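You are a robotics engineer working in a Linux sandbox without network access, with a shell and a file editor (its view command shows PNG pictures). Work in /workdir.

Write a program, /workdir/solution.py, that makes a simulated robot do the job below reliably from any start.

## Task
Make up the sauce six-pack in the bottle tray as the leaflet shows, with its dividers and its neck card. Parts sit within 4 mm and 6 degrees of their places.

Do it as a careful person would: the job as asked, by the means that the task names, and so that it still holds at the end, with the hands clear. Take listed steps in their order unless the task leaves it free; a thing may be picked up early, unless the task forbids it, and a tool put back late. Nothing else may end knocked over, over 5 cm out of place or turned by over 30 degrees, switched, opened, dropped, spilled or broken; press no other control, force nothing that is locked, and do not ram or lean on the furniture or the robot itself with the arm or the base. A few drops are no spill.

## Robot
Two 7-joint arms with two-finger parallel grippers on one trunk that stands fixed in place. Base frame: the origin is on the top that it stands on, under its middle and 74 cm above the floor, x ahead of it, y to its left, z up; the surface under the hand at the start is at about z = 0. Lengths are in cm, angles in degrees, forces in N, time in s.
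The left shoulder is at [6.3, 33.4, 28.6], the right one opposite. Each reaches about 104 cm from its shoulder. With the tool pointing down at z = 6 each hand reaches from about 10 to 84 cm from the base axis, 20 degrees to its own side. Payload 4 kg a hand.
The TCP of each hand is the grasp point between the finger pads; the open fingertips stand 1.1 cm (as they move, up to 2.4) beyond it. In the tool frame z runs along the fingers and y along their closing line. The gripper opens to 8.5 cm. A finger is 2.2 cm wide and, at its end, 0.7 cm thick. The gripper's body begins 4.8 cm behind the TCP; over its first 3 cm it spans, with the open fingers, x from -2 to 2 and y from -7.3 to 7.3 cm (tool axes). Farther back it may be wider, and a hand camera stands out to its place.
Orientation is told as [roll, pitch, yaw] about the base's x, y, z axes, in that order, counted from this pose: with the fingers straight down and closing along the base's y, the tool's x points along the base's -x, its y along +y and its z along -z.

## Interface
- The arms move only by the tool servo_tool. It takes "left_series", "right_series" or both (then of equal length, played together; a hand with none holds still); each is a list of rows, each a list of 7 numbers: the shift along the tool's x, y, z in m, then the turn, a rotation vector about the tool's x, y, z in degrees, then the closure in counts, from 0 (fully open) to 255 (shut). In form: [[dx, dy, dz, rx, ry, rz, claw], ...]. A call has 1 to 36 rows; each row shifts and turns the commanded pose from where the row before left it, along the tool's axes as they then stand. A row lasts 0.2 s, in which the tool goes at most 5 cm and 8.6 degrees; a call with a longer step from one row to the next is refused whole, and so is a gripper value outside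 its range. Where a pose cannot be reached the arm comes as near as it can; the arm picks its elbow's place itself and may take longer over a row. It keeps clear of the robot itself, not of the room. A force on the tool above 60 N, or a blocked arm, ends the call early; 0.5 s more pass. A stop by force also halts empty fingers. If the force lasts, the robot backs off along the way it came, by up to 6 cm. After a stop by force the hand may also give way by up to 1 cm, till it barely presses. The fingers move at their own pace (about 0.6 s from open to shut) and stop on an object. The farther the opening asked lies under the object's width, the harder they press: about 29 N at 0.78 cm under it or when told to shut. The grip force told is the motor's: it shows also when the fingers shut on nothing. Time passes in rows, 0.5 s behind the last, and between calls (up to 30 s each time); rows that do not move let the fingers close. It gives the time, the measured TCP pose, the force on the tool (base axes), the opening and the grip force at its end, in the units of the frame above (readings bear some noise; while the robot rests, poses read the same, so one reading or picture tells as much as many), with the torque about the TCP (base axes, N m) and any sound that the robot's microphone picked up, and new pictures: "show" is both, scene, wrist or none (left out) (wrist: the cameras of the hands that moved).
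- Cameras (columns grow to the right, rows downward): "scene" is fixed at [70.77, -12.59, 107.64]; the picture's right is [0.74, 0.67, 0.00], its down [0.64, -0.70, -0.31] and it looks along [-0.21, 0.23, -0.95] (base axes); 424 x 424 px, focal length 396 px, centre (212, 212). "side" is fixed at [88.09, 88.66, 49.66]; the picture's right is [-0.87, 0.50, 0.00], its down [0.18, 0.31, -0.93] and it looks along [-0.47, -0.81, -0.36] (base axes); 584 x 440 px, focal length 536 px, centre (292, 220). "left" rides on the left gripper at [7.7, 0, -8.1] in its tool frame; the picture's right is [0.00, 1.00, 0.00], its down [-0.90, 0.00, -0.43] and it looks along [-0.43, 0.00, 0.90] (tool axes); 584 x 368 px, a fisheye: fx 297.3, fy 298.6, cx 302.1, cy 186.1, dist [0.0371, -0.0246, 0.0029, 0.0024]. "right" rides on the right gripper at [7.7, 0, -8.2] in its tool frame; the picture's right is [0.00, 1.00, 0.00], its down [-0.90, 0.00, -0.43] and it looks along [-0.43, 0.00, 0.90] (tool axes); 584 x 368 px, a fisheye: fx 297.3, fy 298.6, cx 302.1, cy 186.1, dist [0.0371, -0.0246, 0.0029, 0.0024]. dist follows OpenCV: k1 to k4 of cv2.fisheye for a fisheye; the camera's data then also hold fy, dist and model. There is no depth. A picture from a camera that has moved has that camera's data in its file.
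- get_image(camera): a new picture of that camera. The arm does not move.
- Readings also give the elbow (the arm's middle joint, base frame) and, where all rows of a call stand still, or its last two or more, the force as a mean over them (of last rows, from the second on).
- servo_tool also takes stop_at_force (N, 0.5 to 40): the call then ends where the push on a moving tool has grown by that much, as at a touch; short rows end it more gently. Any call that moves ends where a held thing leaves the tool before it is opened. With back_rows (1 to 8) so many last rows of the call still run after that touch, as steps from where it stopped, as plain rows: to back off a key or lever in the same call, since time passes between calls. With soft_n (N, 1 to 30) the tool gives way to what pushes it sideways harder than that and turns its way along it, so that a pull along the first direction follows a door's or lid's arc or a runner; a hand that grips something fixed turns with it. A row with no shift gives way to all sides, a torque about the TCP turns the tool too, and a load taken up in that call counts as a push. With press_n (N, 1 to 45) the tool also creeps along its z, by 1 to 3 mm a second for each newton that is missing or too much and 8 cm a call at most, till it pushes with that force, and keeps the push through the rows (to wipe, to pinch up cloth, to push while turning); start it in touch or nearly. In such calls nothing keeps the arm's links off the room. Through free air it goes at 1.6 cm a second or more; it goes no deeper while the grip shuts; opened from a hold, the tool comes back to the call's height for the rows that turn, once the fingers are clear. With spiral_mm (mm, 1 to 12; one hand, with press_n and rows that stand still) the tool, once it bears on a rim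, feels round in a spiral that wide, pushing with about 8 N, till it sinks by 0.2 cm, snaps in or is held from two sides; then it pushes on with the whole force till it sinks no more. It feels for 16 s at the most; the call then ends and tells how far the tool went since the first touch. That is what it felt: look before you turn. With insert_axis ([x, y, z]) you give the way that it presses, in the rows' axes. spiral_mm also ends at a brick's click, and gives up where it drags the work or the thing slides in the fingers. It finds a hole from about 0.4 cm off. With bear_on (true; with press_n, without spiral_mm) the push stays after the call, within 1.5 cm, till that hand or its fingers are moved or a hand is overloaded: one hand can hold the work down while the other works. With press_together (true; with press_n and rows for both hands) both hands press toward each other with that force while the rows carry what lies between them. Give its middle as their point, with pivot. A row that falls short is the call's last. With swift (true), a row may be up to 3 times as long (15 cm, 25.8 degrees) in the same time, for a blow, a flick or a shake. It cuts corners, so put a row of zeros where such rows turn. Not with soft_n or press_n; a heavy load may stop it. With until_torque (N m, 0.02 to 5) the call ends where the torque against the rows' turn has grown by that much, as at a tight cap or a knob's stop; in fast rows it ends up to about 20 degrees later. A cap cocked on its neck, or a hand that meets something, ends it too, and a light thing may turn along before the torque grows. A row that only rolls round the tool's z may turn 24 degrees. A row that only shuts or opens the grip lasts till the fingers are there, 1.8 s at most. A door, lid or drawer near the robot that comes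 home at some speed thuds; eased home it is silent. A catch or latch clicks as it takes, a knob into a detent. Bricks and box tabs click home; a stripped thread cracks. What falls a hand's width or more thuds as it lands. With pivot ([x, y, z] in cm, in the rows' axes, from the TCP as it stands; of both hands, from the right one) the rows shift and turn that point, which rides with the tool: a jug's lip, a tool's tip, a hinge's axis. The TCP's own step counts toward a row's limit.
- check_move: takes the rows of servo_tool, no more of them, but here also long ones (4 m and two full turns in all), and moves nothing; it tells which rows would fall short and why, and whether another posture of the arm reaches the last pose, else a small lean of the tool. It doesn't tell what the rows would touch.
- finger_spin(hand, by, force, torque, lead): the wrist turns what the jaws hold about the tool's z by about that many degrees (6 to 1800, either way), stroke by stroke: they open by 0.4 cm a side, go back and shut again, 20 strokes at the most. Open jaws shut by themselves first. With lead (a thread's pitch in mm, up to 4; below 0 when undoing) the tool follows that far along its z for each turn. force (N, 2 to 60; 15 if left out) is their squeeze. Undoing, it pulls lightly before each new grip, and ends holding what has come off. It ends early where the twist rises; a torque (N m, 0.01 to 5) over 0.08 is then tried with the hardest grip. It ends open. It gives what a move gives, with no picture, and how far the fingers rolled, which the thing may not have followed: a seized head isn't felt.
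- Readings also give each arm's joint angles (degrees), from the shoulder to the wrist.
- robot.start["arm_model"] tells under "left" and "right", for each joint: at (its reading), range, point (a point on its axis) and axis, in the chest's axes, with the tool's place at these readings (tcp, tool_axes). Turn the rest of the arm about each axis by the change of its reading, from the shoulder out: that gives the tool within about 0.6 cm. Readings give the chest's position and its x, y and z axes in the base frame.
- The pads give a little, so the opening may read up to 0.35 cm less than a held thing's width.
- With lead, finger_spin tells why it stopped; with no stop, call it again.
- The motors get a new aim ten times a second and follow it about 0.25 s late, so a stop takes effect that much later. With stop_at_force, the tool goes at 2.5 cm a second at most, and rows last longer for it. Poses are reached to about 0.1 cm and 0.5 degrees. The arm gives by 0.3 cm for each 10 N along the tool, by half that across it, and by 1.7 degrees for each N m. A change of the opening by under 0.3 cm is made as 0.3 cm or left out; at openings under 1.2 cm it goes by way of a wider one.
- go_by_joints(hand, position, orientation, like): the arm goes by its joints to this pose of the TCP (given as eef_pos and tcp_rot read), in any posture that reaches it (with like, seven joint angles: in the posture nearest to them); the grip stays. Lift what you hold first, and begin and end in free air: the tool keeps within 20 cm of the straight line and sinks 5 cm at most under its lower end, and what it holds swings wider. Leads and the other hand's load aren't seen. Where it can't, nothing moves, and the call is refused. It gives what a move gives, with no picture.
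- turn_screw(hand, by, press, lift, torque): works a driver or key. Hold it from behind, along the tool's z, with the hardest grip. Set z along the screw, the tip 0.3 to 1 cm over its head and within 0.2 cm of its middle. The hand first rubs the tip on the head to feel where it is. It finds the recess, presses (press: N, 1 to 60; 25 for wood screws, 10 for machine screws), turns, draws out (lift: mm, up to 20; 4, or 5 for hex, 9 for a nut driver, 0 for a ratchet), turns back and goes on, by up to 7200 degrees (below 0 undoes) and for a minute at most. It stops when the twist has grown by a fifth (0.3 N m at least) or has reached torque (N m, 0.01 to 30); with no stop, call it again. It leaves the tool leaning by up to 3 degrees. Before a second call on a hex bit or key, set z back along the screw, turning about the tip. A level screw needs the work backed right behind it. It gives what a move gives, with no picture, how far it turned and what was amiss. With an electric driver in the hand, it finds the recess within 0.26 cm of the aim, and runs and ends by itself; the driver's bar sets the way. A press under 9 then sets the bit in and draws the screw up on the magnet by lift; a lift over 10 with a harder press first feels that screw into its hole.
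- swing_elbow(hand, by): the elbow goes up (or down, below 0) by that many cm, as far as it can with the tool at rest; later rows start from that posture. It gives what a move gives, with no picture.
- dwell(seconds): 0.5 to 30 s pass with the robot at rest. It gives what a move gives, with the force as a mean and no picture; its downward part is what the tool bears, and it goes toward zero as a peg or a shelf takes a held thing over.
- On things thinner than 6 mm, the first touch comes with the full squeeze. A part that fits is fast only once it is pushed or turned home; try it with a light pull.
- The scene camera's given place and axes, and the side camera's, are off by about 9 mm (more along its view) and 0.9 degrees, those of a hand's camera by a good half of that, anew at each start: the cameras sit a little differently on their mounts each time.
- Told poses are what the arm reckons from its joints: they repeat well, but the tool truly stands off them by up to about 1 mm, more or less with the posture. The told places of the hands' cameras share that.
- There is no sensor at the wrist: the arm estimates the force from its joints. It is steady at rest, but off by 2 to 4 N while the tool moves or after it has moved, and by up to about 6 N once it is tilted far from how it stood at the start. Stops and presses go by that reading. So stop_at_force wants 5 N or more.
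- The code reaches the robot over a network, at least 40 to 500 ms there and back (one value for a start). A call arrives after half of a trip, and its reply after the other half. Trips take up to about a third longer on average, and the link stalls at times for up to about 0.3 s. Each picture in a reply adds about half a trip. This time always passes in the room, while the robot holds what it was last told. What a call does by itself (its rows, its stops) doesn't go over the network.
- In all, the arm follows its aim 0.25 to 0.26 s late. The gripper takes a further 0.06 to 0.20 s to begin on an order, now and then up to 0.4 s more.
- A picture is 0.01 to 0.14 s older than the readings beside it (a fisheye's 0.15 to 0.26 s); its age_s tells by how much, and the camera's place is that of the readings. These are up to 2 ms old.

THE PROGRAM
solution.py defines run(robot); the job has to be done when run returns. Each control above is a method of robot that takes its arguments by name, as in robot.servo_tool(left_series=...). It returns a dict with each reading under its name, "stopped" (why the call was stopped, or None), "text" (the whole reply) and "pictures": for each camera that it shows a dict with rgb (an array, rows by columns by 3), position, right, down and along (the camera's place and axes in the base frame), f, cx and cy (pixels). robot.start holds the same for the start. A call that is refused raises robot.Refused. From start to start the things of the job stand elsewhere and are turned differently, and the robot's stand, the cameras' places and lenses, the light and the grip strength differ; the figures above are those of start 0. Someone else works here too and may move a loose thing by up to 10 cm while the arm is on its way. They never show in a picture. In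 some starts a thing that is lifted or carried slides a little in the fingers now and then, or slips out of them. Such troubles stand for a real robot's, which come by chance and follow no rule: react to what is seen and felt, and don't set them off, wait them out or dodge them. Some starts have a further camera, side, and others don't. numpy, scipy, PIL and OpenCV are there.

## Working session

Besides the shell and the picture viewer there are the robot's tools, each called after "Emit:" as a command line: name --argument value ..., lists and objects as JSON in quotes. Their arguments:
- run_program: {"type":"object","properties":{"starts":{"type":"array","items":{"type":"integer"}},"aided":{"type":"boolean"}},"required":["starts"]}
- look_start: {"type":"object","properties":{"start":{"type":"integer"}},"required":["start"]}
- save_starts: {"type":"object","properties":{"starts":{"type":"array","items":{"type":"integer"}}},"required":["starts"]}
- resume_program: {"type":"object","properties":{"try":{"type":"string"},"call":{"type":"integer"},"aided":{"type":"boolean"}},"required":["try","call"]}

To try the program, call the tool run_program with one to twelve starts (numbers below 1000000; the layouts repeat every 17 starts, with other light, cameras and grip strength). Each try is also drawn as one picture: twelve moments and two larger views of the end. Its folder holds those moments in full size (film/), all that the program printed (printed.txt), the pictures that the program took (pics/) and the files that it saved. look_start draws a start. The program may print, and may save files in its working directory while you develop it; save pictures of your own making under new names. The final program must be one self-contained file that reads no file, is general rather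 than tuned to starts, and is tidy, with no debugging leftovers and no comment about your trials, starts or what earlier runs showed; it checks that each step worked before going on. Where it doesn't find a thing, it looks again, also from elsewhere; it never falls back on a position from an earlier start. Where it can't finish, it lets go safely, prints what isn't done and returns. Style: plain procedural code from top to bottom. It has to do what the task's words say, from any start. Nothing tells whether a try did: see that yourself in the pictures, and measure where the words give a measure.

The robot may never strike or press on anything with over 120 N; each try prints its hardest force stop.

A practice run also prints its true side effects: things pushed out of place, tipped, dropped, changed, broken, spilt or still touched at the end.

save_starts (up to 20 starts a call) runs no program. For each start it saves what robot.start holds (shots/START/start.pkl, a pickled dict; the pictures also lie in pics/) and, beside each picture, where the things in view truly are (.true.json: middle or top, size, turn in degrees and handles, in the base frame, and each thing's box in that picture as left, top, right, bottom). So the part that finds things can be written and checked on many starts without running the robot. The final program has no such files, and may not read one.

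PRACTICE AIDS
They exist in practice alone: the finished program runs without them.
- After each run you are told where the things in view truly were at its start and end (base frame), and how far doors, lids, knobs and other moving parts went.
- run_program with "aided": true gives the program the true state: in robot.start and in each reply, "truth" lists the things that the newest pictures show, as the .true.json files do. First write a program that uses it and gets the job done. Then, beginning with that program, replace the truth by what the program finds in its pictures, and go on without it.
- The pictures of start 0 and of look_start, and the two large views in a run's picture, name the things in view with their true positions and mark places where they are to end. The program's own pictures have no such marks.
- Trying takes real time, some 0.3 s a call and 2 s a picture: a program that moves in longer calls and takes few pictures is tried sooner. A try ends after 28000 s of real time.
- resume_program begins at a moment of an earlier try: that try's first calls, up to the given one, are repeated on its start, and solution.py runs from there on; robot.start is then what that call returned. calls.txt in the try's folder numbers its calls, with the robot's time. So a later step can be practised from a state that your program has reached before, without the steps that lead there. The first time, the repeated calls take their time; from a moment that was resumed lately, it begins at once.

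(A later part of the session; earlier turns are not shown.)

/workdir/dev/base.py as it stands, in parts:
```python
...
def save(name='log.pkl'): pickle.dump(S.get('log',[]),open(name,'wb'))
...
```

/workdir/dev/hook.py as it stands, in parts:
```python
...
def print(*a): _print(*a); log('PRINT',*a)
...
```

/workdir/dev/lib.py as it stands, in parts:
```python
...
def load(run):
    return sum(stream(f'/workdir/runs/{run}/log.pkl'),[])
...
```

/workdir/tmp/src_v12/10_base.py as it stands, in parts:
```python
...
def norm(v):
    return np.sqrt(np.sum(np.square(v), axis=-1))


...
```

Emit:
run_program --starts '[900,901,902,903,904,905,906,907,908,909,910,911]' --aided false

```text
start 900: the program ran to its end; ended at 708 s after 374 calls; force stops 0; side effects: none; picture: runs/034_start900/film.png
truly, at the start (base frame, cm): long divider middle [29.0, 50.0, 3.5], turned -90.0 degrees; short divider middle [21.0, 50.0, 3.5], turned -90.0 degrees; short divider middle [25.0, 50.0, 3.5], turned -90.0 degrees; red sauce bottle middle [34.5, 2.0, 6.5], turned -74.0 degrees; red sauce bottle middle [16.3, 7.9, 6.5], turned -44.0 degrees; green sauce bottle middle [21.3, -14.9, 6.5], turned 36.0 degrees; green sauce bottle middle [27.0, 2.0, 6.5], turned 104.0 degrees; yellow sauce bottle middle [31.6, 20.7, 6.5], turned -118.0 degrees; yellow sauce bottle middle [22.0, -6.3, 6.5], turned -95.0 degrees; neck card middle [9.6, 49.7, 3.2], turned -77.0 degrees; six-pack leaflet middle [49.1, 30.9, 13.3], turned -84.0 degrees; bottle tray middle [20.0, 25.0, 2.6], turned -90.0 degrees
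truly, at the end (base frame, cm): long divider middle [19.9, 25.0, 3.2], turned 90.0 degrees; short divider middle [19.9, 27.6, 3.2], turned -180.0 degrees; short divider middle [19.9, 22.4, 3.2], turned -180.0 degrees; red sauce bottle middle [17.2, 30.4, 6.7], turned -80.0 degrees; red sauce bottle middle [22.6, 19.7, 6.7], turned -67.0 degrees; green sauce bottle middle [22.5, 25.1, 6.7], turned 129.0 degrees; green sauce bottle middle [17.4, 25.0, 6.7], turned 65.0 degrees; yellow sauce bottle middle [17.1, 19.8, 6.7], turned -128.0 degrees; yellow sauce bottle middle [22.6, 30.4, 6.7], turned 20.0 degrees; neck card middle [20.0, 25.1, 12.5], turned 90.0 degrees
Trouble: the green bottle is not in the hand.
Trouble: the red bottle is not in the hand.
Trouble: the right arm did not arrive (stopped (right hand): the held thing left the tool; the commanded pose is now the measured one).
The six-pack is made up.

start 901: the program ran to its end; ended at 532 s after 312 calls; force stops 0; side effects: none; picture: runs/034_start901/film.png
truly, at the start (base frame, cm): long divider middle [31.0, -20.0, 3.5], turned 90.0 degrees; short divider middle [39.0, -20.0, 3.5], turned 90.0 degrees; short divider middle [35.0, -20.0, 3.5], turned 90.0 degrees; red sauce bottle middle [41.4, 20.9, 6.5], turned -20.0 degrees; red sauce bottle middle [58.2, 26.0, 6.5], turned -12.0 degrees; green sauce bottle middle [26.8, 43.4, 6.5], turned -167.0 degrees; green sauce bottle middle [33.3, 29.6, 6.5], turned 26.0 degrees; yellow sauce bottle middle [56.0, -2.1, 6.5], turned 148.0 degrees; yellow sauce bottle middle [48.3, 37.5, 6.5], turned -34.0 degrees; neck card middle [52.5, -20.0, 3.2], turned -161.0 degrees; bottle tray middle [40.0, 5.0, 2.6], turned 90.0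 degrees; six-pack leaflet middle [18.2, 1.0, 13.3], turned 92.0 degrees
truly, at the end (base frame, cm): short divider middle [40.0, 2.3, 3.2], turned -180.0 degrees; short divider middle [39.9, 7.6, 3.2], turned -180.0 degrees; red sauce bottle middle [37.3, 10.3, 6.7], turned -19.0 degrees; red sauce bottle middle [42.7, -0.3, 6.7], turned 2.0 degrees; green sauce bottle middle [42.6, 4.9, 6.7], turned 73.0 degrees; green sauce bottle middle [37.3, 4.9, 6.7], turned 49.0 degrees; yellow sauce bottle middle [37.3, -0.4, 6.7], turned 118.0 degrees; yellow sauce bottle middle [42.7, 10.3, 6.7], turned -100.0 degrees; neck card middle [40.0, 5.0, 12.4], turned -90.0 degrees
Trouble: the left arm did not arrive (stopped (left hand): the held thing left the tool; the commanded pose is now the measured one).
The six-pack is made up.

start 902: the program ran to its end; ended at 918 s after 427 calls; force stops 0; side effects: none; picture: runs/034_start902/film.png
truly, at the start (base frame, cm): long divider middle [21.9, -0.7, 3.5], turned 45.0 degrees; short divider middle [27.6, -6.4, 3.5], turned 45.0 degrees; short divider middle [24.7, -3.5, 3.5], turned 45.0 degrees; red sauce bottle middle [63.6, 48.1, 6.5], turned -82.0 degrees; red sauce bottle middle [52.7, 1.5, 6.5], turned -107.0 degrees; green sauce bottle middle [53.1, 29.5, 6.5], turned 155.0 degrees; green sauce bottle middle [62.0, 18.8, 6.5], turned -171.0 degrees; yellow sauce bottle middle [69.4, 9.1, 6.5], turned -23.0 degrees; yellow sauce bottle middle [71.3, 21.3, 6.5], turned -3.0 degrees; neck card middle [34.5, -15.8, 3.2], turned 132.0 degrees; six-pack leaflet middle [23.0, 24.2, 13.3], turned 41.0 degrees; bottle tray middle [46.0, 10.6, 2.6], turned 45.0 degrees
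truly, at the end (base frame, cm): long divider middle [45.9, 10.6, 3.2], turned 45.0 degrees; short divider middle [47.9, 12.4, 3.2], turned -45.0 degrees; short divider middle [44.1, 8.6, 3.2], turned -45.0 degrees; red sauce bottle middle [44.2, 5.0, 6.7], turned -9.0 degrees; red sauce bottle middle [48.0, 16.1, 6.7], turned -116.0 degrees; green sauce bottle middle [44.2, 12.4, 6.7], turned 108.0 degrees; green sauce bottle middle [48.0, 8.7, 6.7], turned 173.0 degrees; yellow sauce bottle middle [51.8, 12.5, 6.7], turned -69.0 degrees; yellow sauce bottle middle [40.5, 8.7, 6.7], turned -53.0 degrees; neck card middle [46.1, 10.6, 12.5], turned -135.0 degrees
Trouble: the long divider is not in the hand.
Trouble: the red bottle does not go down into its place.
Trouble: the red bottle is not in the hand.
Trouble: the left arm did not arrive (stopped (left hand): the held thing left the tool; the commanded pose is now the measured one).
The six-pack is made up.

start 903: the program ran to its end; ended at 477 s after 262 calls; force stops 0; side effects: none; picture: runs/034_start903/film.png
truly, at the start (base frame, cm): long divider middle [29.0, 50.0, 3.5], turned -90.0 degrees; short divider middle [21.0, 50.0, 3.5], turned -90.0 degrees; short divider middle [25.0, 50.0, 3.5], turned -90.0 degrees; red sauce bottle middle [10.3, 20.7, 6.5], turned -161.0 degrees; red sauce bottle middle [11.2, 13.1, 6.5], turned -94.0 degrees; green sauce bottle middle [4.2, -16.7, 6.5], turned -152.0 degrees; green sauce bottle middle [25.0, -6.8, 6.5], turned 123.0 degrees; yellow sauce bottle middle [35.9, 27.1, 6.5], turned 62.0 degrees; yellow sauce bottle middle [29.4, 9.4, 6.5], turned 43.0 degrees; neck card middle [6.9, 48.5, 3.2], turned -99.0 degrees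; six-pack leaflet middle [51.2, 20.9, 13.3], turned -92.0 degrees; bottle tray middle [20.0, 25.0, 2.6], turned -90.0 degrees
truly, at the end (base frame, cm): long divider middle [19.9, 25.0, 3.2], turned 90.0 degrees; short divider middle [20.0, 27.6, 3.2], turned -180.0 degrees; short divider middle [19.9, 22.3, 3.2], turned -180.0 degrees; red sauce bottle middle [17.4, 30.3, 6.7], turned 176.0 degrees; red sauce bottle middle [22.7, 19.7, 6.7], turned -124.0 degrees; green sauce bottle middle [22.5, 25.0, 6.7], turned 0.0 degrees; green sauce bottle middle [17.2, 25.0, 6.7], turned -153.0 degrees; yellow sauce bottle middle [22.7, 30.2, 6.7], turned 69.0 degrees; yellow sauce bottle middle [17.3, 19.6, 6.7], turned 72.0 degrees; neck card middle [20.0, 25.0, 12.5], turned 90.0 degrees
The six-pack is made up.

start 904: the program ran to its end; ended at 611 s after 313 calls; force stops 0; side effects: none; picture: runs/034_start904/film.png
truly, at the start (base frame, cm): long divider middle [31.0, -20.0, 3.5], turned 90.0 degrees; short divider middle [39.0, -20.0, 3.5], turned 90.0 degrees; short divider middle [35.0, -20.0, 3.5], turned 90.0 degrees; red sauce bottle middle [44.2, 36.5, 6.5], turned -125.0 degrees; red sauce bottle middle [20.1, 29.4, 6.5], turned 93.0 degrees; green sauce bottle middle [50.7, 46.9, 6.5], turned -146.0 degrees; green sauce bottle middle [50.1, 11.7, 6.5], turned -155.0 degrees; yellow sauce bottle middle [34.9, 45.9, 6.5], turned -117.0 degrees; yellow sauce bottle middle [35.8, 20.9, 6.5], turned 126.0 degrees; neck card middle [49.9, -14.0, 3.2], turned -47.0 degrees; bottle tray middle [40.0, 5.0, 2.6], turned 90.0 degrees; six-pack leaflet middle [17.1, -2.6, 13.3], turned 94.0 degrees
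truly, at the end (base frame, cm): long divider middle [40.0, 4.9, 3.2], turned 90.0 degrees; short divider middle [40.0, 2.3, 3.2], turned -180.0 degrees; short divider middle [40.0, 7.6, 3.2], turned 180.0 degrees; red sauce bottle middle [37.2, 10.3, 6.7], turned 179.0 degrees; red sauce bottle middle [42.6, -0.3, 6.7], turned 65.0 degrees; green sauce bottle middle [42.6, 5.0, 6.7], turned 125.0 degrees; green sauce bottle middle [37.3, 5.0, 6.7], turned -160.0 degrees; yellow sauce bottle middle [42.7, 10.4, 6.7], turned -140.0 degrees; yellow sauce bottle middle [37.3, -0.3, 6.7], turned 126.0 degrees; neck card middle [39.9, 5.0, 12.5], turned -90.0 degrees
The six-pack is made up.

start 905: the program ran to its end; ended at 579 s after 263 calls; force stops 0; side effects: none; picture: runs/034_start905/film.png
truly, at the start (base frame, cm): long divider middle [14.8, -7.8, 3.5], turned 45.0 degrees; short divider middle [20.5, -13.4, 3.5], turned 45.0 degrees; short divider middle [17.7, -10.6, 3.5], turned 45.0 degrees; red sauce bottle middle [51.5, 8.6, 6.5], turned 81.0 degrees; red sauce bottle middle [57.2, 34.9, 6.5], turned 108.0 degrees; green sauce bottle middle [58.3, 13.4, 6.5], turned -37.0 degrees; green sauce bottle middle [52.7, 45.5, 6.5], turned -90.0 degrees; yellow sauce bottle middle [49.5, -9.9, 6.5], turned -36.0 degrees; yellow sauce bottle middle [76.1, 15.0, 6.5], turned -109.0 degrees; neck card middle [29.4, -20.0, 3.2], turned 145.0 degrees; six-pack leaflet middle [24.0, 24.8, 13.3], turned 45.0 degrees
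truly, at the end (base frame, cm): long divider middle [38.8, 3.5, 3.2], turned 45.0 degrees; short divider middle [40.6, 5.5, 3.2], turned -45.0 degrees; short divider middle [37.0, 1.6, 3.2], turned -45.0 degrees; red sauce bottle middle [40.7, 9.1, 6.7], turned 98.0 degrees; red sauce bottle middle [37.0, -2.0, 6.7], turned 92.0 degrees; green sauce bottle middle [37.1, 5.4, 6.7], turned 15.0 degrees; green sauce bottle middle [40.8, 1.7, 6.7], turned -133.0 degrees; yellow sauce bottle middle [33.3, 1.7, 6.7], turned -47.0 degrees; yellow sauce bottle middle [44.5, 5.4, 6.7], turned 175.0 degrees; neck card middle [38.9, 3.5, 12.5], turned -135.0 degrees
Trouble: the short divider is not in the hand.
The six-pack is made up.

start 906: the program ran to its end; ended at 530 s after 266 calls; force stops 0; side effects: none; picture: runs/034_start906/film.png
truly, at the start (base frame, cm): long divider middle [29.0, 50.0, 3.5], turned -90.0 degrees; short divider middle [21.0, 50.0, 3.5], turned -90.0 degrees; short divider middle [25.0, 50.0, 3.5], turned -90.0 degrees; red sauce bottle middle [41.0, -4.1, 6.5], turned -131.0 degrees; red sauce bottle middle [25.2, -16.4, 6.5], turned -119.0 degrees; green sauce bottle middle [10.7, 11.4, 6.5], turned 173.0 degrees; green sauce bottle middle [7.9, 21.9, 6.5], turned -137.0 degrees; yellow sauce bottle middle [25.2, -8.0, 6.5], turned -39.0 degrees; yellow sauce bottle middle [27.7, 3.9, 6.5], turned -168.0 degrees; neck card middle [6.0, 46.9, 3.2], turned -13.0 degrees; six-pack leaflet middle [47.2, 37.0, 13.3], turned -76.0 degrees; bottle tray middle [20.0, 25.0, 2.6], turned -90.0 degrees
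truly, at the end (base frame, cm): short divider middle [19.8, 27.8, 3.2], turned 180.0 degrees; short divider middle [19.8, 22.4, 3.2], turned -180.0 degrees; red sauce bottle middle [17.3, 30.4, 6.7], turned -129.0 degrees; red sauce bottle middle [22.6, 19.7, 6.7], turned -117.0 degrees; green sauce bottle middle [17.2, 25.1, 6.7], turned 171.0 degrees; green sauce bottle middle [22.5, 25.1, 6.7], turned -112.0 degrees; yellow sauce bottle middle [22.5, 30.4, 6.7], turned -40.0 degrees; yellow sauce bottle middle [17.3, 19.7, 6.7], turned -167.0 degrees; neck card middle [19.9, 25.1, 12.5], turned 90.0 degrees
The six-pack is made up.

start 907: the program ran to its end; ended at 615 s after 305 calls; force stops 0; side effects: none; picture: runs/034_start907/film.png
truly, at the start (base frame, cm): long divider middle [55.9, 43.1, 3.5], turned -135.0 degrees; short divider middle [50.2, 48.8, 3.5], turned -135.0 degrees; short divider middle [53.0, 46.0, 3.5], turned -135.0 degrees; red sauce bottle middle [23.3, -1.5, 6.5], turned -144.0 degrees; red sauce bottle middle [1.5, 17.0, 6.5], turned 5.0 degrees; green sauce bottle middle [9.9, 8.7, 6.5], turned -35.0 degrees; green sauce bottle middle [22.2, 17.3, 6.5], turned 41.0 degrees; yellow sauce bottle middle [36.9, 20.5, 6.5], turned 95.0 degrees; yellow sauce bottle middle [15.2, 1.1, 6.5], turned 6.0 degrees; neck card middle [27.9, 50.3, 3.2], turned -178.0 degrees; six-pack leaflet middle [50.0, 8.5, 13.3], turned -131.0 degrees; bottle tray middle [31.8, 31.8, 2.6], turned -135.0 degrees
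truly, at the end (base frame, cm): long divider middle [31.8, 31.9, 3.2], turned -135.0 degrees; short divider middle [29.9, 30.1, 3.2], turned 135.0 degrees; short divider middle [33.6, 33.8, 3.2], turned 135.0 degrees; red sauce bottle middle [33.8, 37.5, 6.7], turned -39.0 degrees; red sauce bottle middle [30.0, 26.2, 6.7], turned 25.0 degrees; green sauce bottle middle [30.0, 33.8, 6.7], turned 69.0 degrees; green sauce bottle middle [33.7, 29.9, 6.7], turned 54.0 degrees; yellow sauce bottle middle [26.2, 29.9, 6.7], turned 104.0 degrees; yellow sauce bottle middle [37.6, 33.7, 6.7], turned 41.0 degrees; neck card middle [31.9, 31.8, 12.5], turned -135.0 degrees
The six-pack is made up.

start 908: the program ran to its end; ended at 944 s after 422 calls; force stops 0; side effects: none; picture: runs/034_start908/film.png
truly, at the start (base frame, cm): long divider middle [29.0, 50.0, 3.5], turned -90.0 degrees; short divider middle [21.0, 50.0, 3.5], turned -90.0 degrees; short divider middle [25.0, 50.0, 3.5], turned -90.0 degrees; red sauce bottle middle [5.7, 11.7, 6.5], turned 135.0 degrees; red sauce bottle middle [31.7, 21.6, 6.5], turned 45.0 degrees; green sauce bottle middle [15.4, -18.1, 6.5], turned -172.0 degrees; green sauce bottle middle [6.4, 23.7, 6.5], turned 54.0 degrees; yellow sauce bottle middle [32.7, 6.2, 6.5], turned 60.0 degrees; yellow sauce bottle middle [23.1, 5.8, 6.5], turned -71.0 degrees; neck card middle [5.9, 54.8, 3.2], turned 84.0 degrees; six-pack leaflet middle [47.7, 34.9, 13.3], turned -90.0 degrees; bottle tray middle [20.0, 25.0, 2.6], turned -90.0 degrees
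truly, at the end (base frame, cm): long divider middle [20.0, 25.0, 3.2], turned 90.0 degrees; short divider middle [20.0, 27.6, 3.2], turned 180.0 degrees; short divider middle [20.1, 22.3, 3.2], turned -180.0 degrees; red sauce bottle middle [22.7, 19.7, 6.7], turned 108.0 degrees; red sauce bottle middle [17.3, 30.2, 6.7], turned 43.0 degrees; green sauce bottle middle [17.4, 25.0, 6.7], turned 140.0 degrees; green sauce bottle middle [22.6, 25.0, 6.7], turned 116.0 degrees; yellow sauce bottle middle [17.3, 19.6, 6.7], turned 89.0 degrees; yellow sauce bottle middle [22.6, 30.3, 6.7], turned -105.0 degrees; neck card middle [20.1, 24.9, 12.5], turned -90.0 degrees
Trouble: the left arm did not arrive (stopped (left hand): the held thing left the tool; the commanded pose is now the measured one).
Trouble: the left arm did not arrive (stopped (left hand): the held thing left the tool; the commanded pose is now the measured one).
Trouble: the yellow bottle is not in the hand.
Trouble: the neck card does not go down into its place.
The six-pack is made up.

start 909: the program ran to its end; ended at 450 s after 256 calls; force stops 0; side effects: none; picture: runs/034_start909/film.png
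truly, at the start (base frame, cm): long divider middle [31.0, -40.0, 3.5], turned 90.0 degrees; short divider middle [39.0, -40.0, 3.5], turned 90.0 degrees; short divider middle [35.0, -40.0, 3.5], turned 90.0 degrees; red sauce bottle middle [56.3, -18.7, 6.5], turned 3.0 degrees; red sauce bottle middle [45.5, 13.7, 6.5], turned 108.0 degrees; green sauce bottle middle [26.6, 24.0, 6.5], turned 4.0 degrees; green sauce bottle middle [36.4, 9.6, 6.5], turned -162.0 degrees; yellow sauce bottle middle [50.9, -3.3, 6.5], turned -47.0 degrees; yellow sauce bottle middle [48.4, 30.6, 6.5], turned -54.0 degrees; neck card middle [49.2, -47.6, 3.2], turned -107.0 degrees; six-pack leaflet middle [20.1, -3.8, 13.3], turned 91.0 degrees; bottle tray middle [40.0, -15.0, 2.6], turned 90.0 degrees
truly, at the end (base frame, cm): long divider middle [39.9, -15.0, 3.2], turned 90.0 degrees; short divider middle [39.9, -12.4, 3.2], turned -180.0 degrees; short divider middle [40.0, -17.7, 3.2], turned -180.0 degrees; red sauce bottle middle [37.4, -9.8, 6.7], turned 31.0 degrees; red sauce bottle middle [42.6, -20.4, 6.7], turned 112.0 degrees; green sauce bottle middle [42.6, -15.0, 6.7], turned -58.0 degrees; green sauce bottle middle [37.3, -15.1, 6.7], turned -166.0 degrees; yellow sauce bottle middle [37.3, -20.3, 6.7], turned -25.0 degrees; yellow sauce bottle middle [42.7, -9.8, 6.7], turned -148.0 degrees; neck card middle [40.0, -15.1, 12.4], turned -90.0 degrees
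The six-pack is made up.

start 910: the program ran to its end; ended at 603 s after 304 calls; force stops 0; side effects: none; picture: runs/034_start910/film.png
truly, at the start (base frame, cm): long divider middle [55.9, 43.1, 3.5], turned -135.0 degrees; short divider middle [50.2, 48.8, 3.5], turned -135.0 degrees; short divider middle [53.0, 46.0, 3.5], turned -135.0 degrees; red sauce bottle middle [3.9, 21.4, 6.5], turned -69.0 degrees; red sauce bottle middle [43.3, 29.2, 6.5], turned -117.0 degrees; green sauce bottle middle [27.5, 18.2, 6.5], turned 56.0 degrees; green sauce bottle middle [17.4, 18.9, 6.5], turned -143.0 degrees; yellow sauce bottle middle [13.4, 0.2, 6.5], turned 88.0 degrees; yellow sauce bottle middle [3.7, 9.3, 6.5], turned 40.0 degrees; neck card middle [22.8, 44.5, 3.2], turned -118.0 degrees; six-pack leaflet middle [49.0, 7.8, 13.3], turned -136.0 degrees; bottle tray middle [31.8, 31.8, 2.6], turned -135.0 degrees
truly, at the end (base frame, cm): long divider middle [31.8, 31.9, 3.2], turned -135.0 degrees; short divider middle [30.0, 30.0, 3.2], turned 135.0 degrees; short divider middle [33.7, 33.7, 3.2], turned 135.0 degrees; red sauce bottle middle [30.0, 26.3, 6.7], turned -79.0 degrees; red sauce bottle middle [33.8, 37.5, 6.7], turned -103.0 degrees; green sauce bottle middle [30.0, 33.8, 6.7], turned 73.0 degrees; green sauce bottle middle [33.7, 29.9, 6.7], turned -134.0 degrees; yellow sauce bottle middle [26.2, 30.0, 6.7], turned -172.0 degrees; yellow sauce bottle middle [37.4, 33.7, 6.7], turned 148.0 degrees; neck card middle [31.8, 31.9, 12.5], turned -135.0 degrees
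Trouble: the left arm did not arrive (stopped (left hand): the held thing left the tool; the commanded pose is now the measured one).
The six-pack is made up.

start 911: the program ran to its end; ended at 662 s after 318 calls; force stops 0; side effects: none; picture: runs/034_start911/film.png
truly, at the start (base frame, cm): long divider middle [29.0, 50.0, 3.5], turned -90.0 degrees; short divider middle [21.0, 50.0, 3.5], turned -90.0 degrees; short divider middle [25.0, 50.0, 3.5], turned -90.0 degrees; red sauce bottle middle [4.7, 14.9, 6.5], turned 84.0 degrees; red sauce bottle middle [24.3, -9.4, 6.5], turned 41.0 degrees; green sauce bottle middle [8.7, 3.1, 6.5], turned 164.0 degrees; green sauce bottle middle [26.3, 7.2, 6.5], turned 10.0 degrees; yellow sauce bottle middle [33.1, 31.3, 6.5], turned -19.0 degrees; yellow sauce bottle middle [45.0, 0.8, 6.5], turned -14.0 degrees; neck card middle [7.8, 47.2, 3.2], turned 175.0 degrees; six-pack leaflet middle [49.4, 35.9, 13.3], turned -87.0 degrees; bottle tray middle [20.0, 25.0, 2.6], turned -90.0 degrees
truly, at the end (base frame, cm): long divider middle [20.0, 24.9, 3.2], turned 90.0 degrees; short divider middle [20.1, 27.6, 3.2], turned -180.0 degrees; short divider middle [20.0, 22.3, 3.2], turned -180.0 degrees; red sauce bottle middle [17.4, 30.3, 6.7], turned 48.0 degrees; red sauce bottle middle [22.7, 19.7, 6.7], turned 38.0 degrees; green sauce bottle middle [22.6, 25.0, 6.7], turned 131.0 degrees; green sauce bottle middle [17.3, 25.0, 6.7], turned 68.0 degrees; yellow sauce bottle middle [22.7, 30.4, 6.7], turned -7.0 degrees; yellow sauce bottle middle [17.3, 19.7, 6.7], turned -93.0 degrees; neck card middle [20.0, 25.0, 12.5], turned -90.0 degrees
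Trouble: the right arm did not arrive (stopped (right hand): the held thing left the tool; the commanded pose is now the measured one).
Trouble: the neck card is not in the hand.
The six-pack is made up.
```

```bash
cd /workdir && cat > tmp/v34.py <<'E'
import numpy as np
R={
900:((20,25,-90),"L 19.9 25.0 3.2 90;S 19.9 27.6 3.2 -180;S 19.9 22.4 3.2 -180;R 17.2 30.4 6.7;R 22.6 19.7 6.7;G 22.5 25.1 6.7;G 17.4 25.0 6.7;Y 17.1 19.8 6.7;Y 22.6 30.4 6.7;C 20.0 25.1 12.5 90"),
901:((40,5,90),"S 40.0 2.3 3.2 -180;S 39.9 7.6 3.2 -180;R 37.3 10.3 6.7;R 42.7 -0.3 6.7;G 42.6 4.9 6.7;G 37.3 4.9 6.7;Y 37.3 -0.4 6.7;Y 42.7 10.3 6.7;C 40 5 12.4 -90"),
902:((46,10.6,45),"L 45.9 10.6 3.2 45;S 47.9 12.4 3.2 -45;S 44.1 8.6 3.2 -45;R 44.2 5.0 6.7;R 48.0 16.1 6.7;G 44.2 12.4 6.7;G 48.0 8.7 6.7;Y 51.8 12.5 6.7;Y 40.5 8.7 6.7;C 46.1 10.6 12.5 -135"),
903:((20,25,-90),"L 19.9 25.0 3.2 90;S 20.0 27.6 3.2 -180;S 19.9 22.3 3.2 -180;R 17.4 30.3 6.7;R 22.7 19.7 6.7;G 22.5 25.0 6.7;G 17.2 25.0 6.7;Y 22.7 30.2 6.7;Y 17.3 19.6 6.7;C 20 25 12.5 90"),
904:((40,5,90),"L 40 4.9 3.2 90;S 40 2.3 3.2 180;S 40 7.6 3.2 180;R 37.2 10.3 6.7;R 42.6 -0.3 6.7;G 42.6 5.0 6.7;G 37.3 5.0 6.7;Y 42.7 10.4 6.7;Y 37.3 -0.3 6.7;C 39.9 5 12.5 -90"),
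905:((38.89,3.54,45),"L 38.8 3.5 3.2 45;S 40.6 5.5 3.2 -45;S 37.0 1.6 3.2 -45;R 40.7 9.1 6.7;R 37.0 -2.0 6.7;G 37.1 5.4 6.7;G 40.8 1.7 6.7;Y 33.3 1.7 6.7;Y 44.5 5.4 6.7;C 38.9 3.5 12.5 -135"),
906:((20,25,-90),"S 19.8 27.8 3.2 180;S 19.8 22.4 3.2 180;R 17.3 30.4 6.7;R 22.6 19.7 6.7;G 17.2 25.1 6.7;G 22.5 25.1 6.7;Y 22.5 30.4 6.7;Y 17.3 19.7 6.7;C 19.9 25.1 12.5 90"),
907:((31.8,31.8,-135),"L 31.8 31.9 3.2 -135;S 29.9 30.1 3.2 135;S 33.6 33.8 3.2 135;R 33.8 37.5 6.7;R 30.0 26.2 6.7;G 30.0 33.8 6.7;G 33.7 29.9 6.7;Y 26.2 29.9 6.7;Y 37.6 33.7 6.7;C 31.9 31.8 12.5 -135"),
908:((20,25,-90),"L 20 25 3.2 90;S 20 27.6 3.2 180;S 20.1 22.3 3.2 180;R 22.7 19.7 6.7;R 17.3 30.2 6.7;G 17.4 25 6.7;G 22.6 25 6.7;Y 17.3 19.6 6.7;Y 22.6 30.3 6.7;C 20.1 24.9 12.5 -90"),
909:((40,-15,90),"L 39.9 -15 3.2 90;S 39.9 -12.4 3.2 180;S 40 -17.7 3.2 180;R 37.4 -9.8 6.7;R 42.6 -20.4 6.7;G 42.6 -15 6.7;G 37.3 -15.1 6.7;Y 37.3 -20.3 6.7;Y 42.7 -9.8 6.7;C 40 -15.1 12.4 -90"),
910:((31.8,31.8,-135),"L 31.8 31.9 3.2 -135;S 30 30 3.2 135;S 33.7 33.7 3.2 135;R 30 26.3 6.7;R 33.8 37.5 6.7;G 30 33.8 6.7;G 33.7 29.9 6.7;Y 26.2 30 6.7;Y 37.4 33.7 6.7;C 31.8 31.9 12.5 -135"),
911:((20,25,-90),"L 20 24.9 3.2 90;S 20.1 27.6 3.2 180;S 20 22.3 3.2 180;R 17.4 30.3 6.7;R 22.7 19.7 6.7;G 22.6 25 6.7;G 17.3 25 6.7;Y 22.7 30.4 6.7;Y 17.3 19.7 6.7;C 20 25 12.5 -90")}
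P=5.3
pl={'L':[(0,0)],'S':[(-P/2,0),(P/2,0)],'G':[(0,P/2),(0,-P/2)],'R':[(P,P/2),(-P,-P/2)],'Y':[(-P,P/2),(P,-P/2)],'C':[(0,0)]}
for s,((x,y,a),t) in R.items():
    c,n=np.cos(np.radians(a)),np.sin(np.radians(a));w=[];wa=0
    for e in t.split(';'):
        k,*v=e.split();v=list(map(float,v));d=np.array(v[:2])-(x,y);l=np.array([c*d[0]+n*d[1],-n*d[0]+c*d[1]])
        w.append((round(10*min(np.hypot(*(l-p)) for p in pl[k]),1),k))
        if len(v)>3: wa=max(wa,abs((v[3]-a-(90 if k=='S' else 0)+90)%180-90))
    print(s,len(w),'worst mm',max(w),'deg',wa)
E
python tmp/v34.py; ls runs/034_start901 runs/034_start901/film; ls runs/034_start901/pics | tail -30 | grep png; ls runs/034_start906/pics | wc -l
```

```text
900 10 worst mm (np.float64(2.7), 'Y') deg 0
901 9 worst mm (np.float64(1.1), 'Y') deg 0
902 10 worst mm (np.float64(1.8), 'Y') deg 0
903 10 worst mm (np.float64(1.5), 'G') deg 0
904 10 worst mm (np.float64(1.5), 'R') deg 0
905 10 worst mm (np.float64(1.9), 'S') deg 0
906 9 worst mm (np.float64(2.5), 'S') deg 0
907 10 worst mm (np.float64(1.8), 'Y') deg 0
908 10 worst mm (np.float64(1.4), 'C') deg 0
909 10 worst mm (np.float64(1.1), 'Y') deg 0
910 10 worst mm (np.float64(1.5), 'R') deg 0
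911 10 worst mm (np.float64(1.1), 'Y') deg 0
runs/034_start901:
calls.txt
film
film.png
pics
printed.txt
solution.py

runs/034_start901/film:
00_0s.png
01_43s.png
02_74s.png
03_109s.png
04_151s.png
05_189s.png
06_249s.png
07_285s.png
08_369s.png
09_455s.png
10_492s.png
11_532s.png
300_left.png
303_left.png
306_left.png
307_scene.png
308_side.png
318_left.png
320_left.png
322_left.png
326_left.png
327_scene.png
328_side.png
334_left.png
339_left.png
341_left.png
343_left.png
170
```

View /workdir/runs/034_start901/film.png

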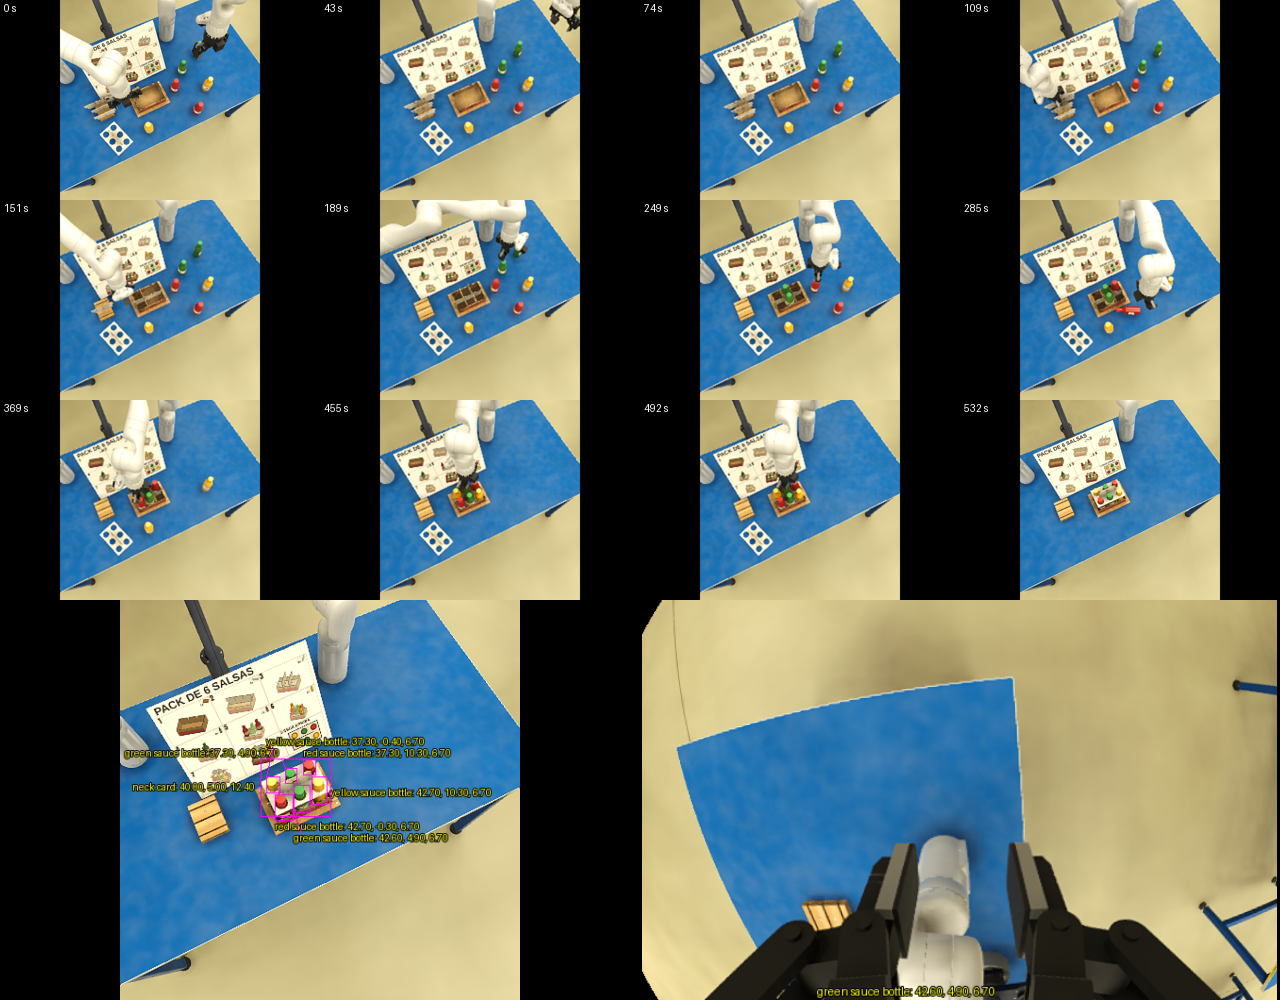

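View /workdir/runs/034_start906/film.png

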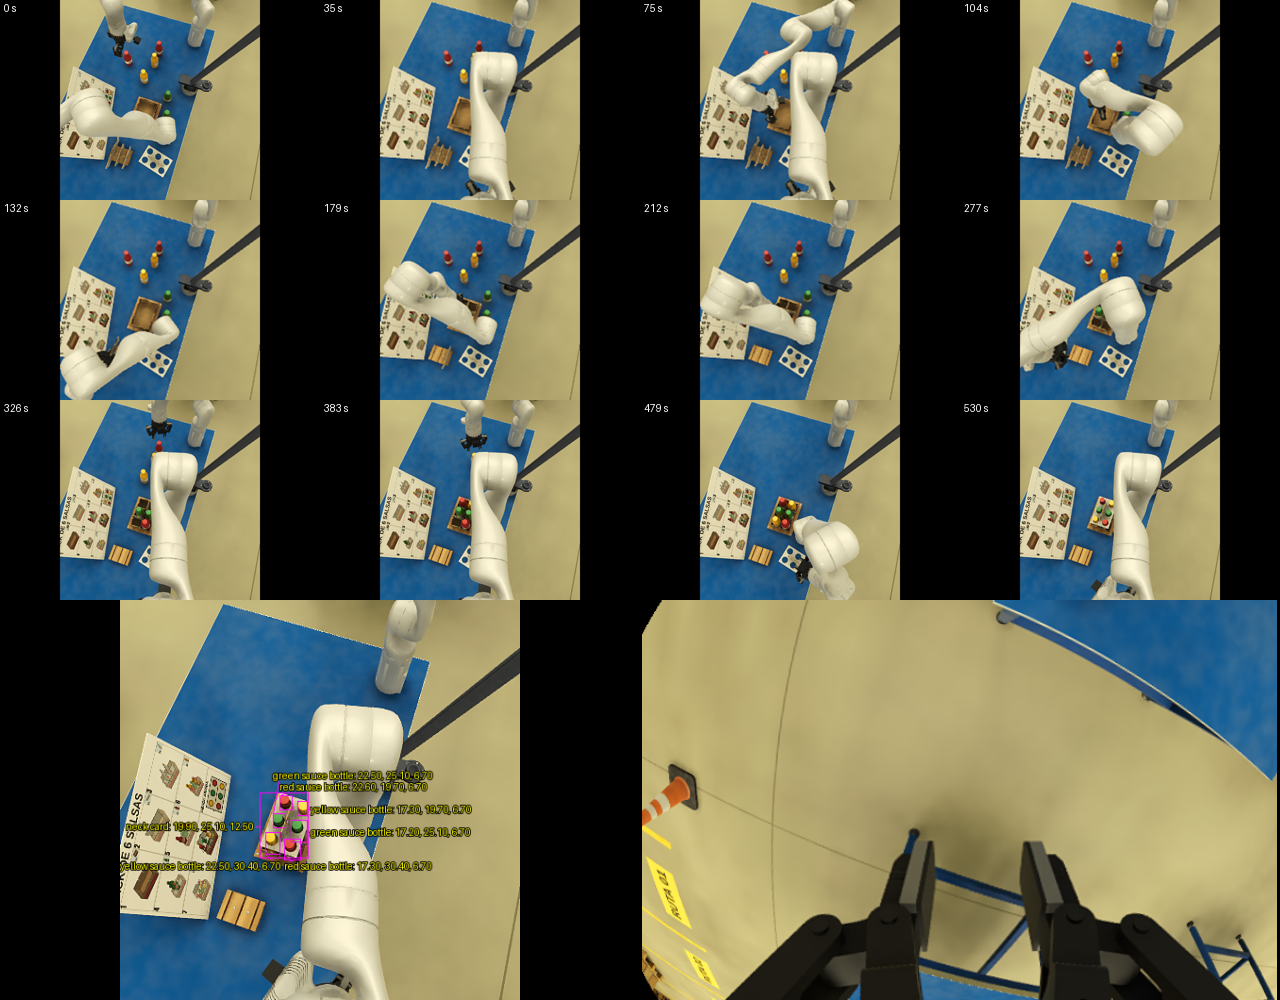

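```bash
cd /workdir && python - <<'E'
import glob,json,numpy as np
from PIL import Image,ImageDraw
out=[]
for s,tray in ((901,(40,5)),(906,(20,25))):
    c=[]
    for f in sorted(glob.glob(f'runs/034_start{s}/pics/*_left.png')+glob.glob(f'runs/034_start{s}/pics/*_right.png')):
        j=json.load(open(f[:-4]+'.json'))
        d=np.array([*tray,3])-np.array(j['position']); 
        if d@np.array(j['along'])/np.linalg.norm(d)>0.9 and np.linalg.norm(d)<40: c.append(f)
    print(s,[x.split('/')[-1][:-4] for x in c])
    out.append(c)
W=Image.new('RGB',(584*3,368*2))
for r,c in enumerate(out):
    for k,f in enumerate([c[int(len(c)*.42)],c[-5],c[-1]]):
        im=Image.open(f).convert('RGB');ImageDraw.Draw(im).text((5,5),f[5:],fill=(255,0,255));W.paste(im,(584*k,368*r))
W.save('tmp/chk34.png')
E
```

```text
901 ['025_left', '028_left', '031_left', '033_left', '040_right', '043_right', '046_right', '048_right', '065_right', '073_right', '088_right', '111_right', '118_right', '132_right', '137_right', '153_left', '158_left', '162_left', '170_left', '176_left', '236_left', '241_left', '254_left', '259_left', '271_left', '276_left', '278_left', '281_left', '283_left', '286_left', '298_left', '300_left', '303_left', '306_left', '318_left', '320_left', '322_left', '334_left', '339_left', '341_left', '343_left']
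906 ['028_right', '031_right', '034_right', '037_right', '045_left', '048_left', '051_left', '053_left', '058_left', '062_left', '071_left', '094_left', '117_left', '124_left', '155_left', '161_left', '197_right', '203_right', '206_right', '215_right', '221_right', '234_right', '240_right', '242_right', '244_right', '246_right', '249_right', '254_right', '265_right', '268_right', '270_right', '289_left', '295_left', '297_left', '299_left']
```

View /workdir/tmp/chk34.png

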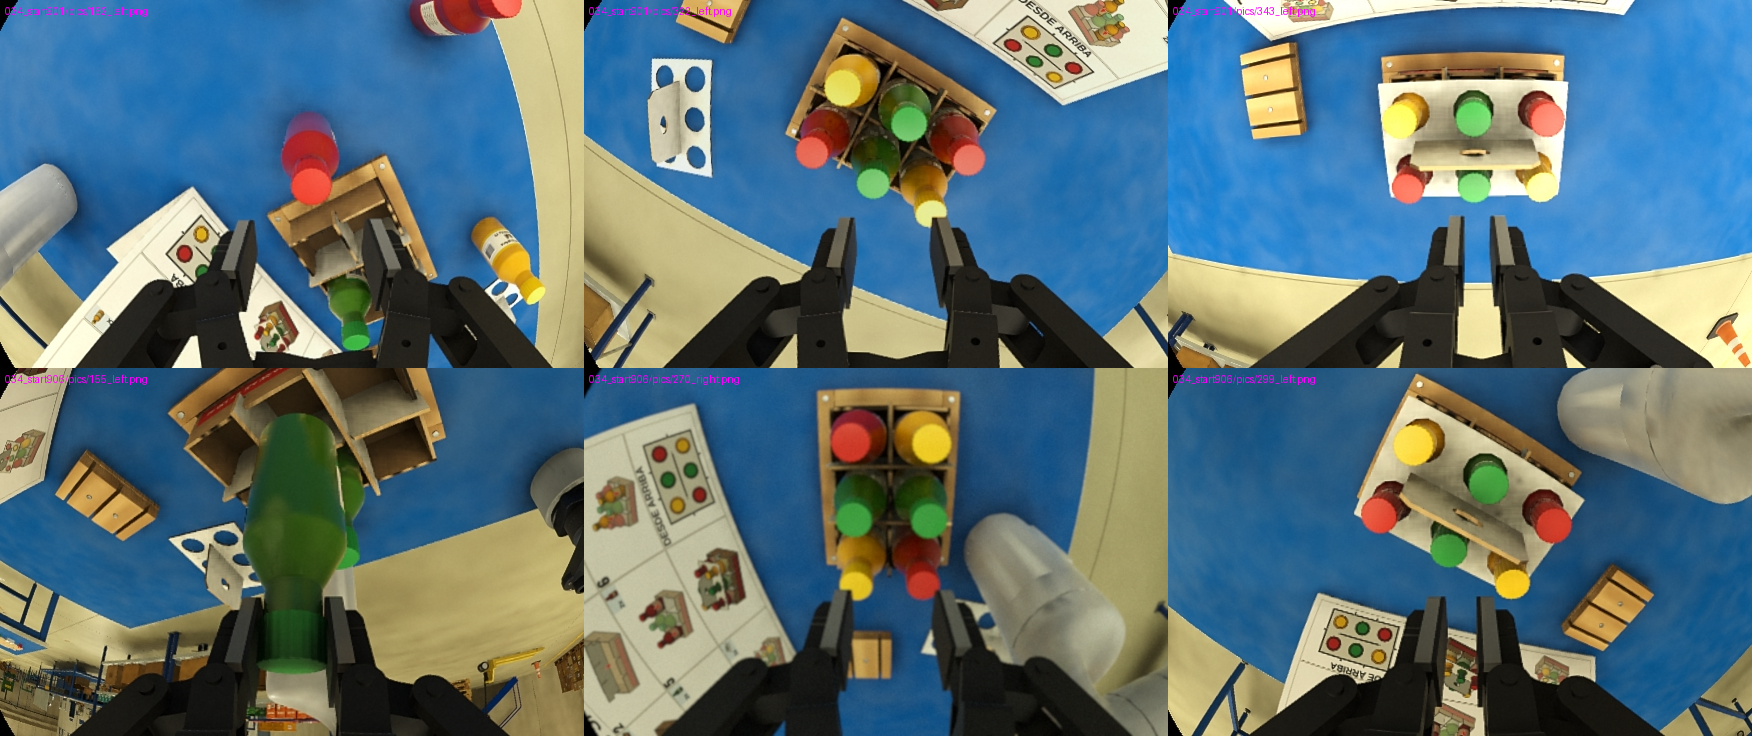

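```bash
cd /workdir && cmp solution.py runs/034_start911/solution.py && echo same; cat runs/034_*/printed.txt | sed 's/(stopped.*left the tool.*/(held thing left)/' | sort | uniq -c; for s in 902 908; do echo == $s; grep -n -i -E "stop|left the|thud" runs/034_start$s/calls.txt | grep -v -i "stop_at_force" | cut -c1-200 | head -20; done; head -5 runs/034_start902/calls.txt | cut -c1-200
```

```text
same
     12 The six-pack is made up.
      1 Trouble: the green bottle is not in the hand.
      5 Trouble: the left arm did not arrive (held thing left)
      1 Trouble: the long divider is not in the hand.
      1 Trouble: the neck card does not go down into its place.
      1 Trouble: the neck card is not in the hand.
      1 Trouble: the red bottle does not go down into its place.
      2 Trouble: the red bottle is not in the hand.
      2 Trouble: the right arm did not arrive (held thing left)
      1 Trouble: the short divider is not in the hand.
      1 Trouble: the yellow bottle is not in the hand.
== 902
== 908
1 1.3 s servo_tool
2 4.8 s go_by_joints
3 5.4 s get_image
4 9.0 s go_by_joints
5 9.6 s get_image
```

View /workdir/runs/034_start902/film.png

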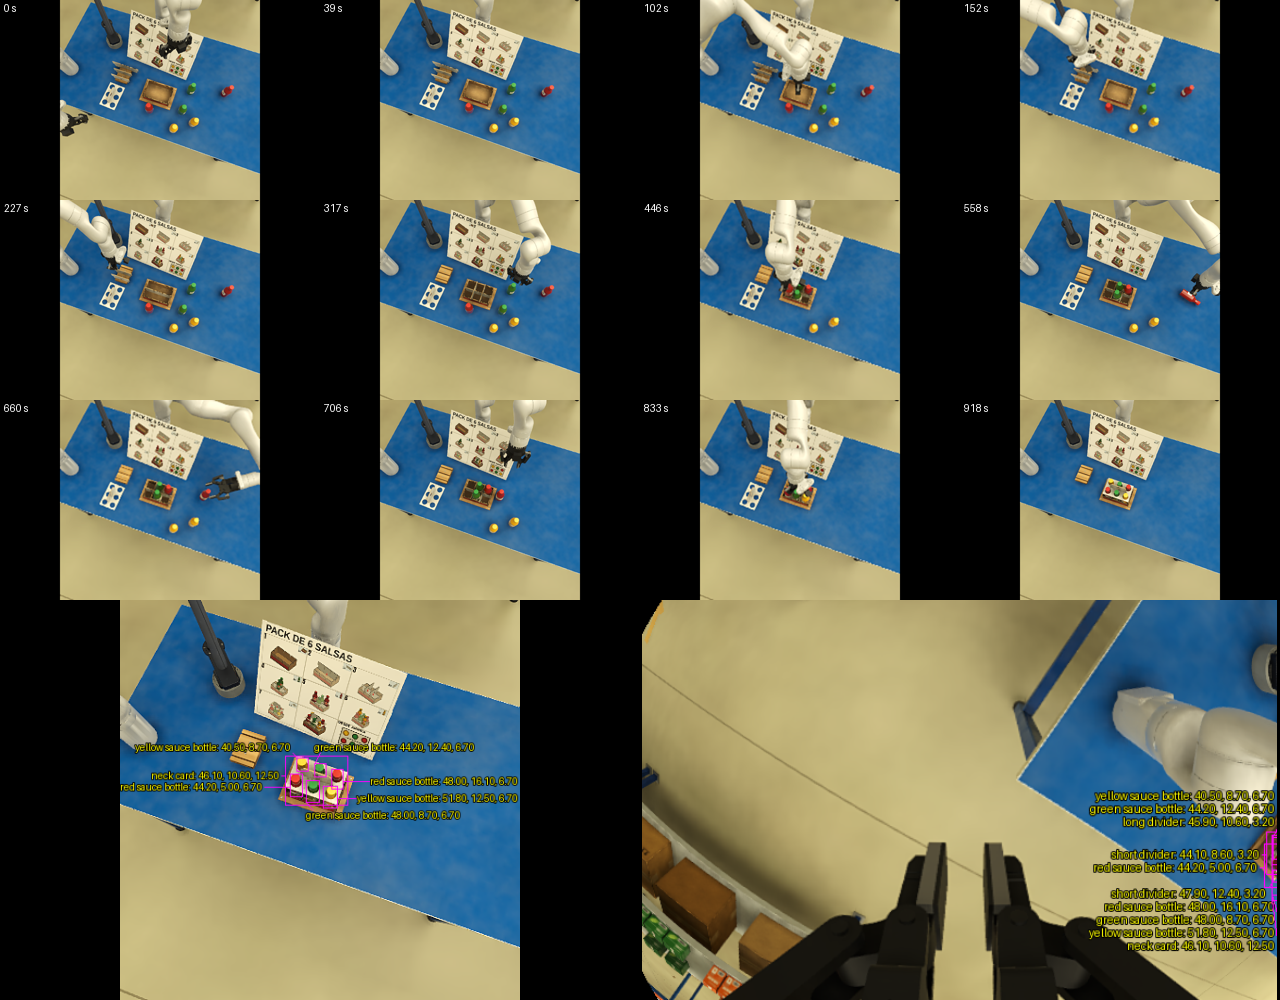

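View /workdir/runs/034_start908/film.png

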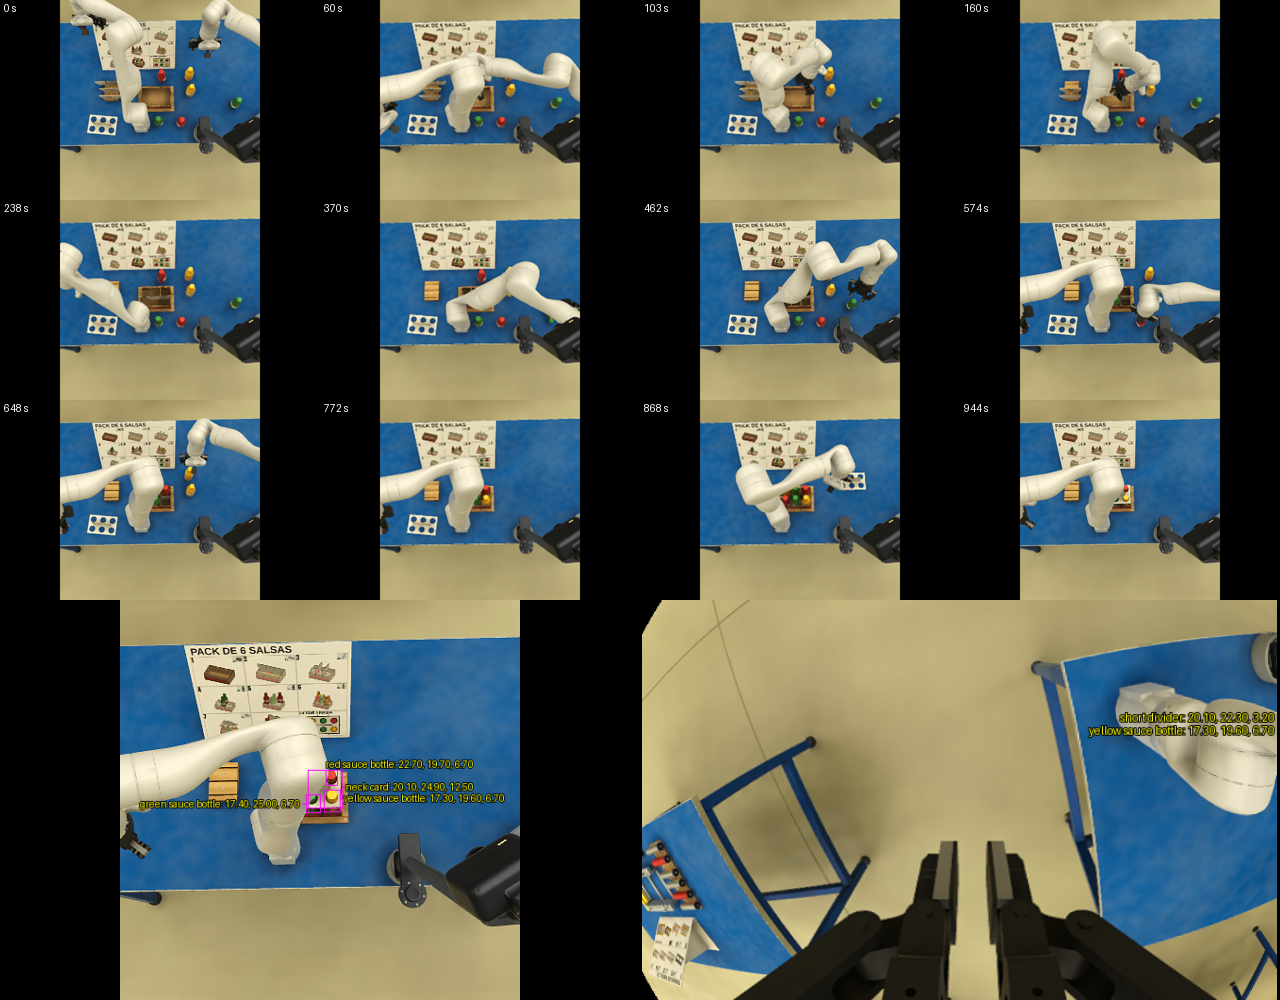

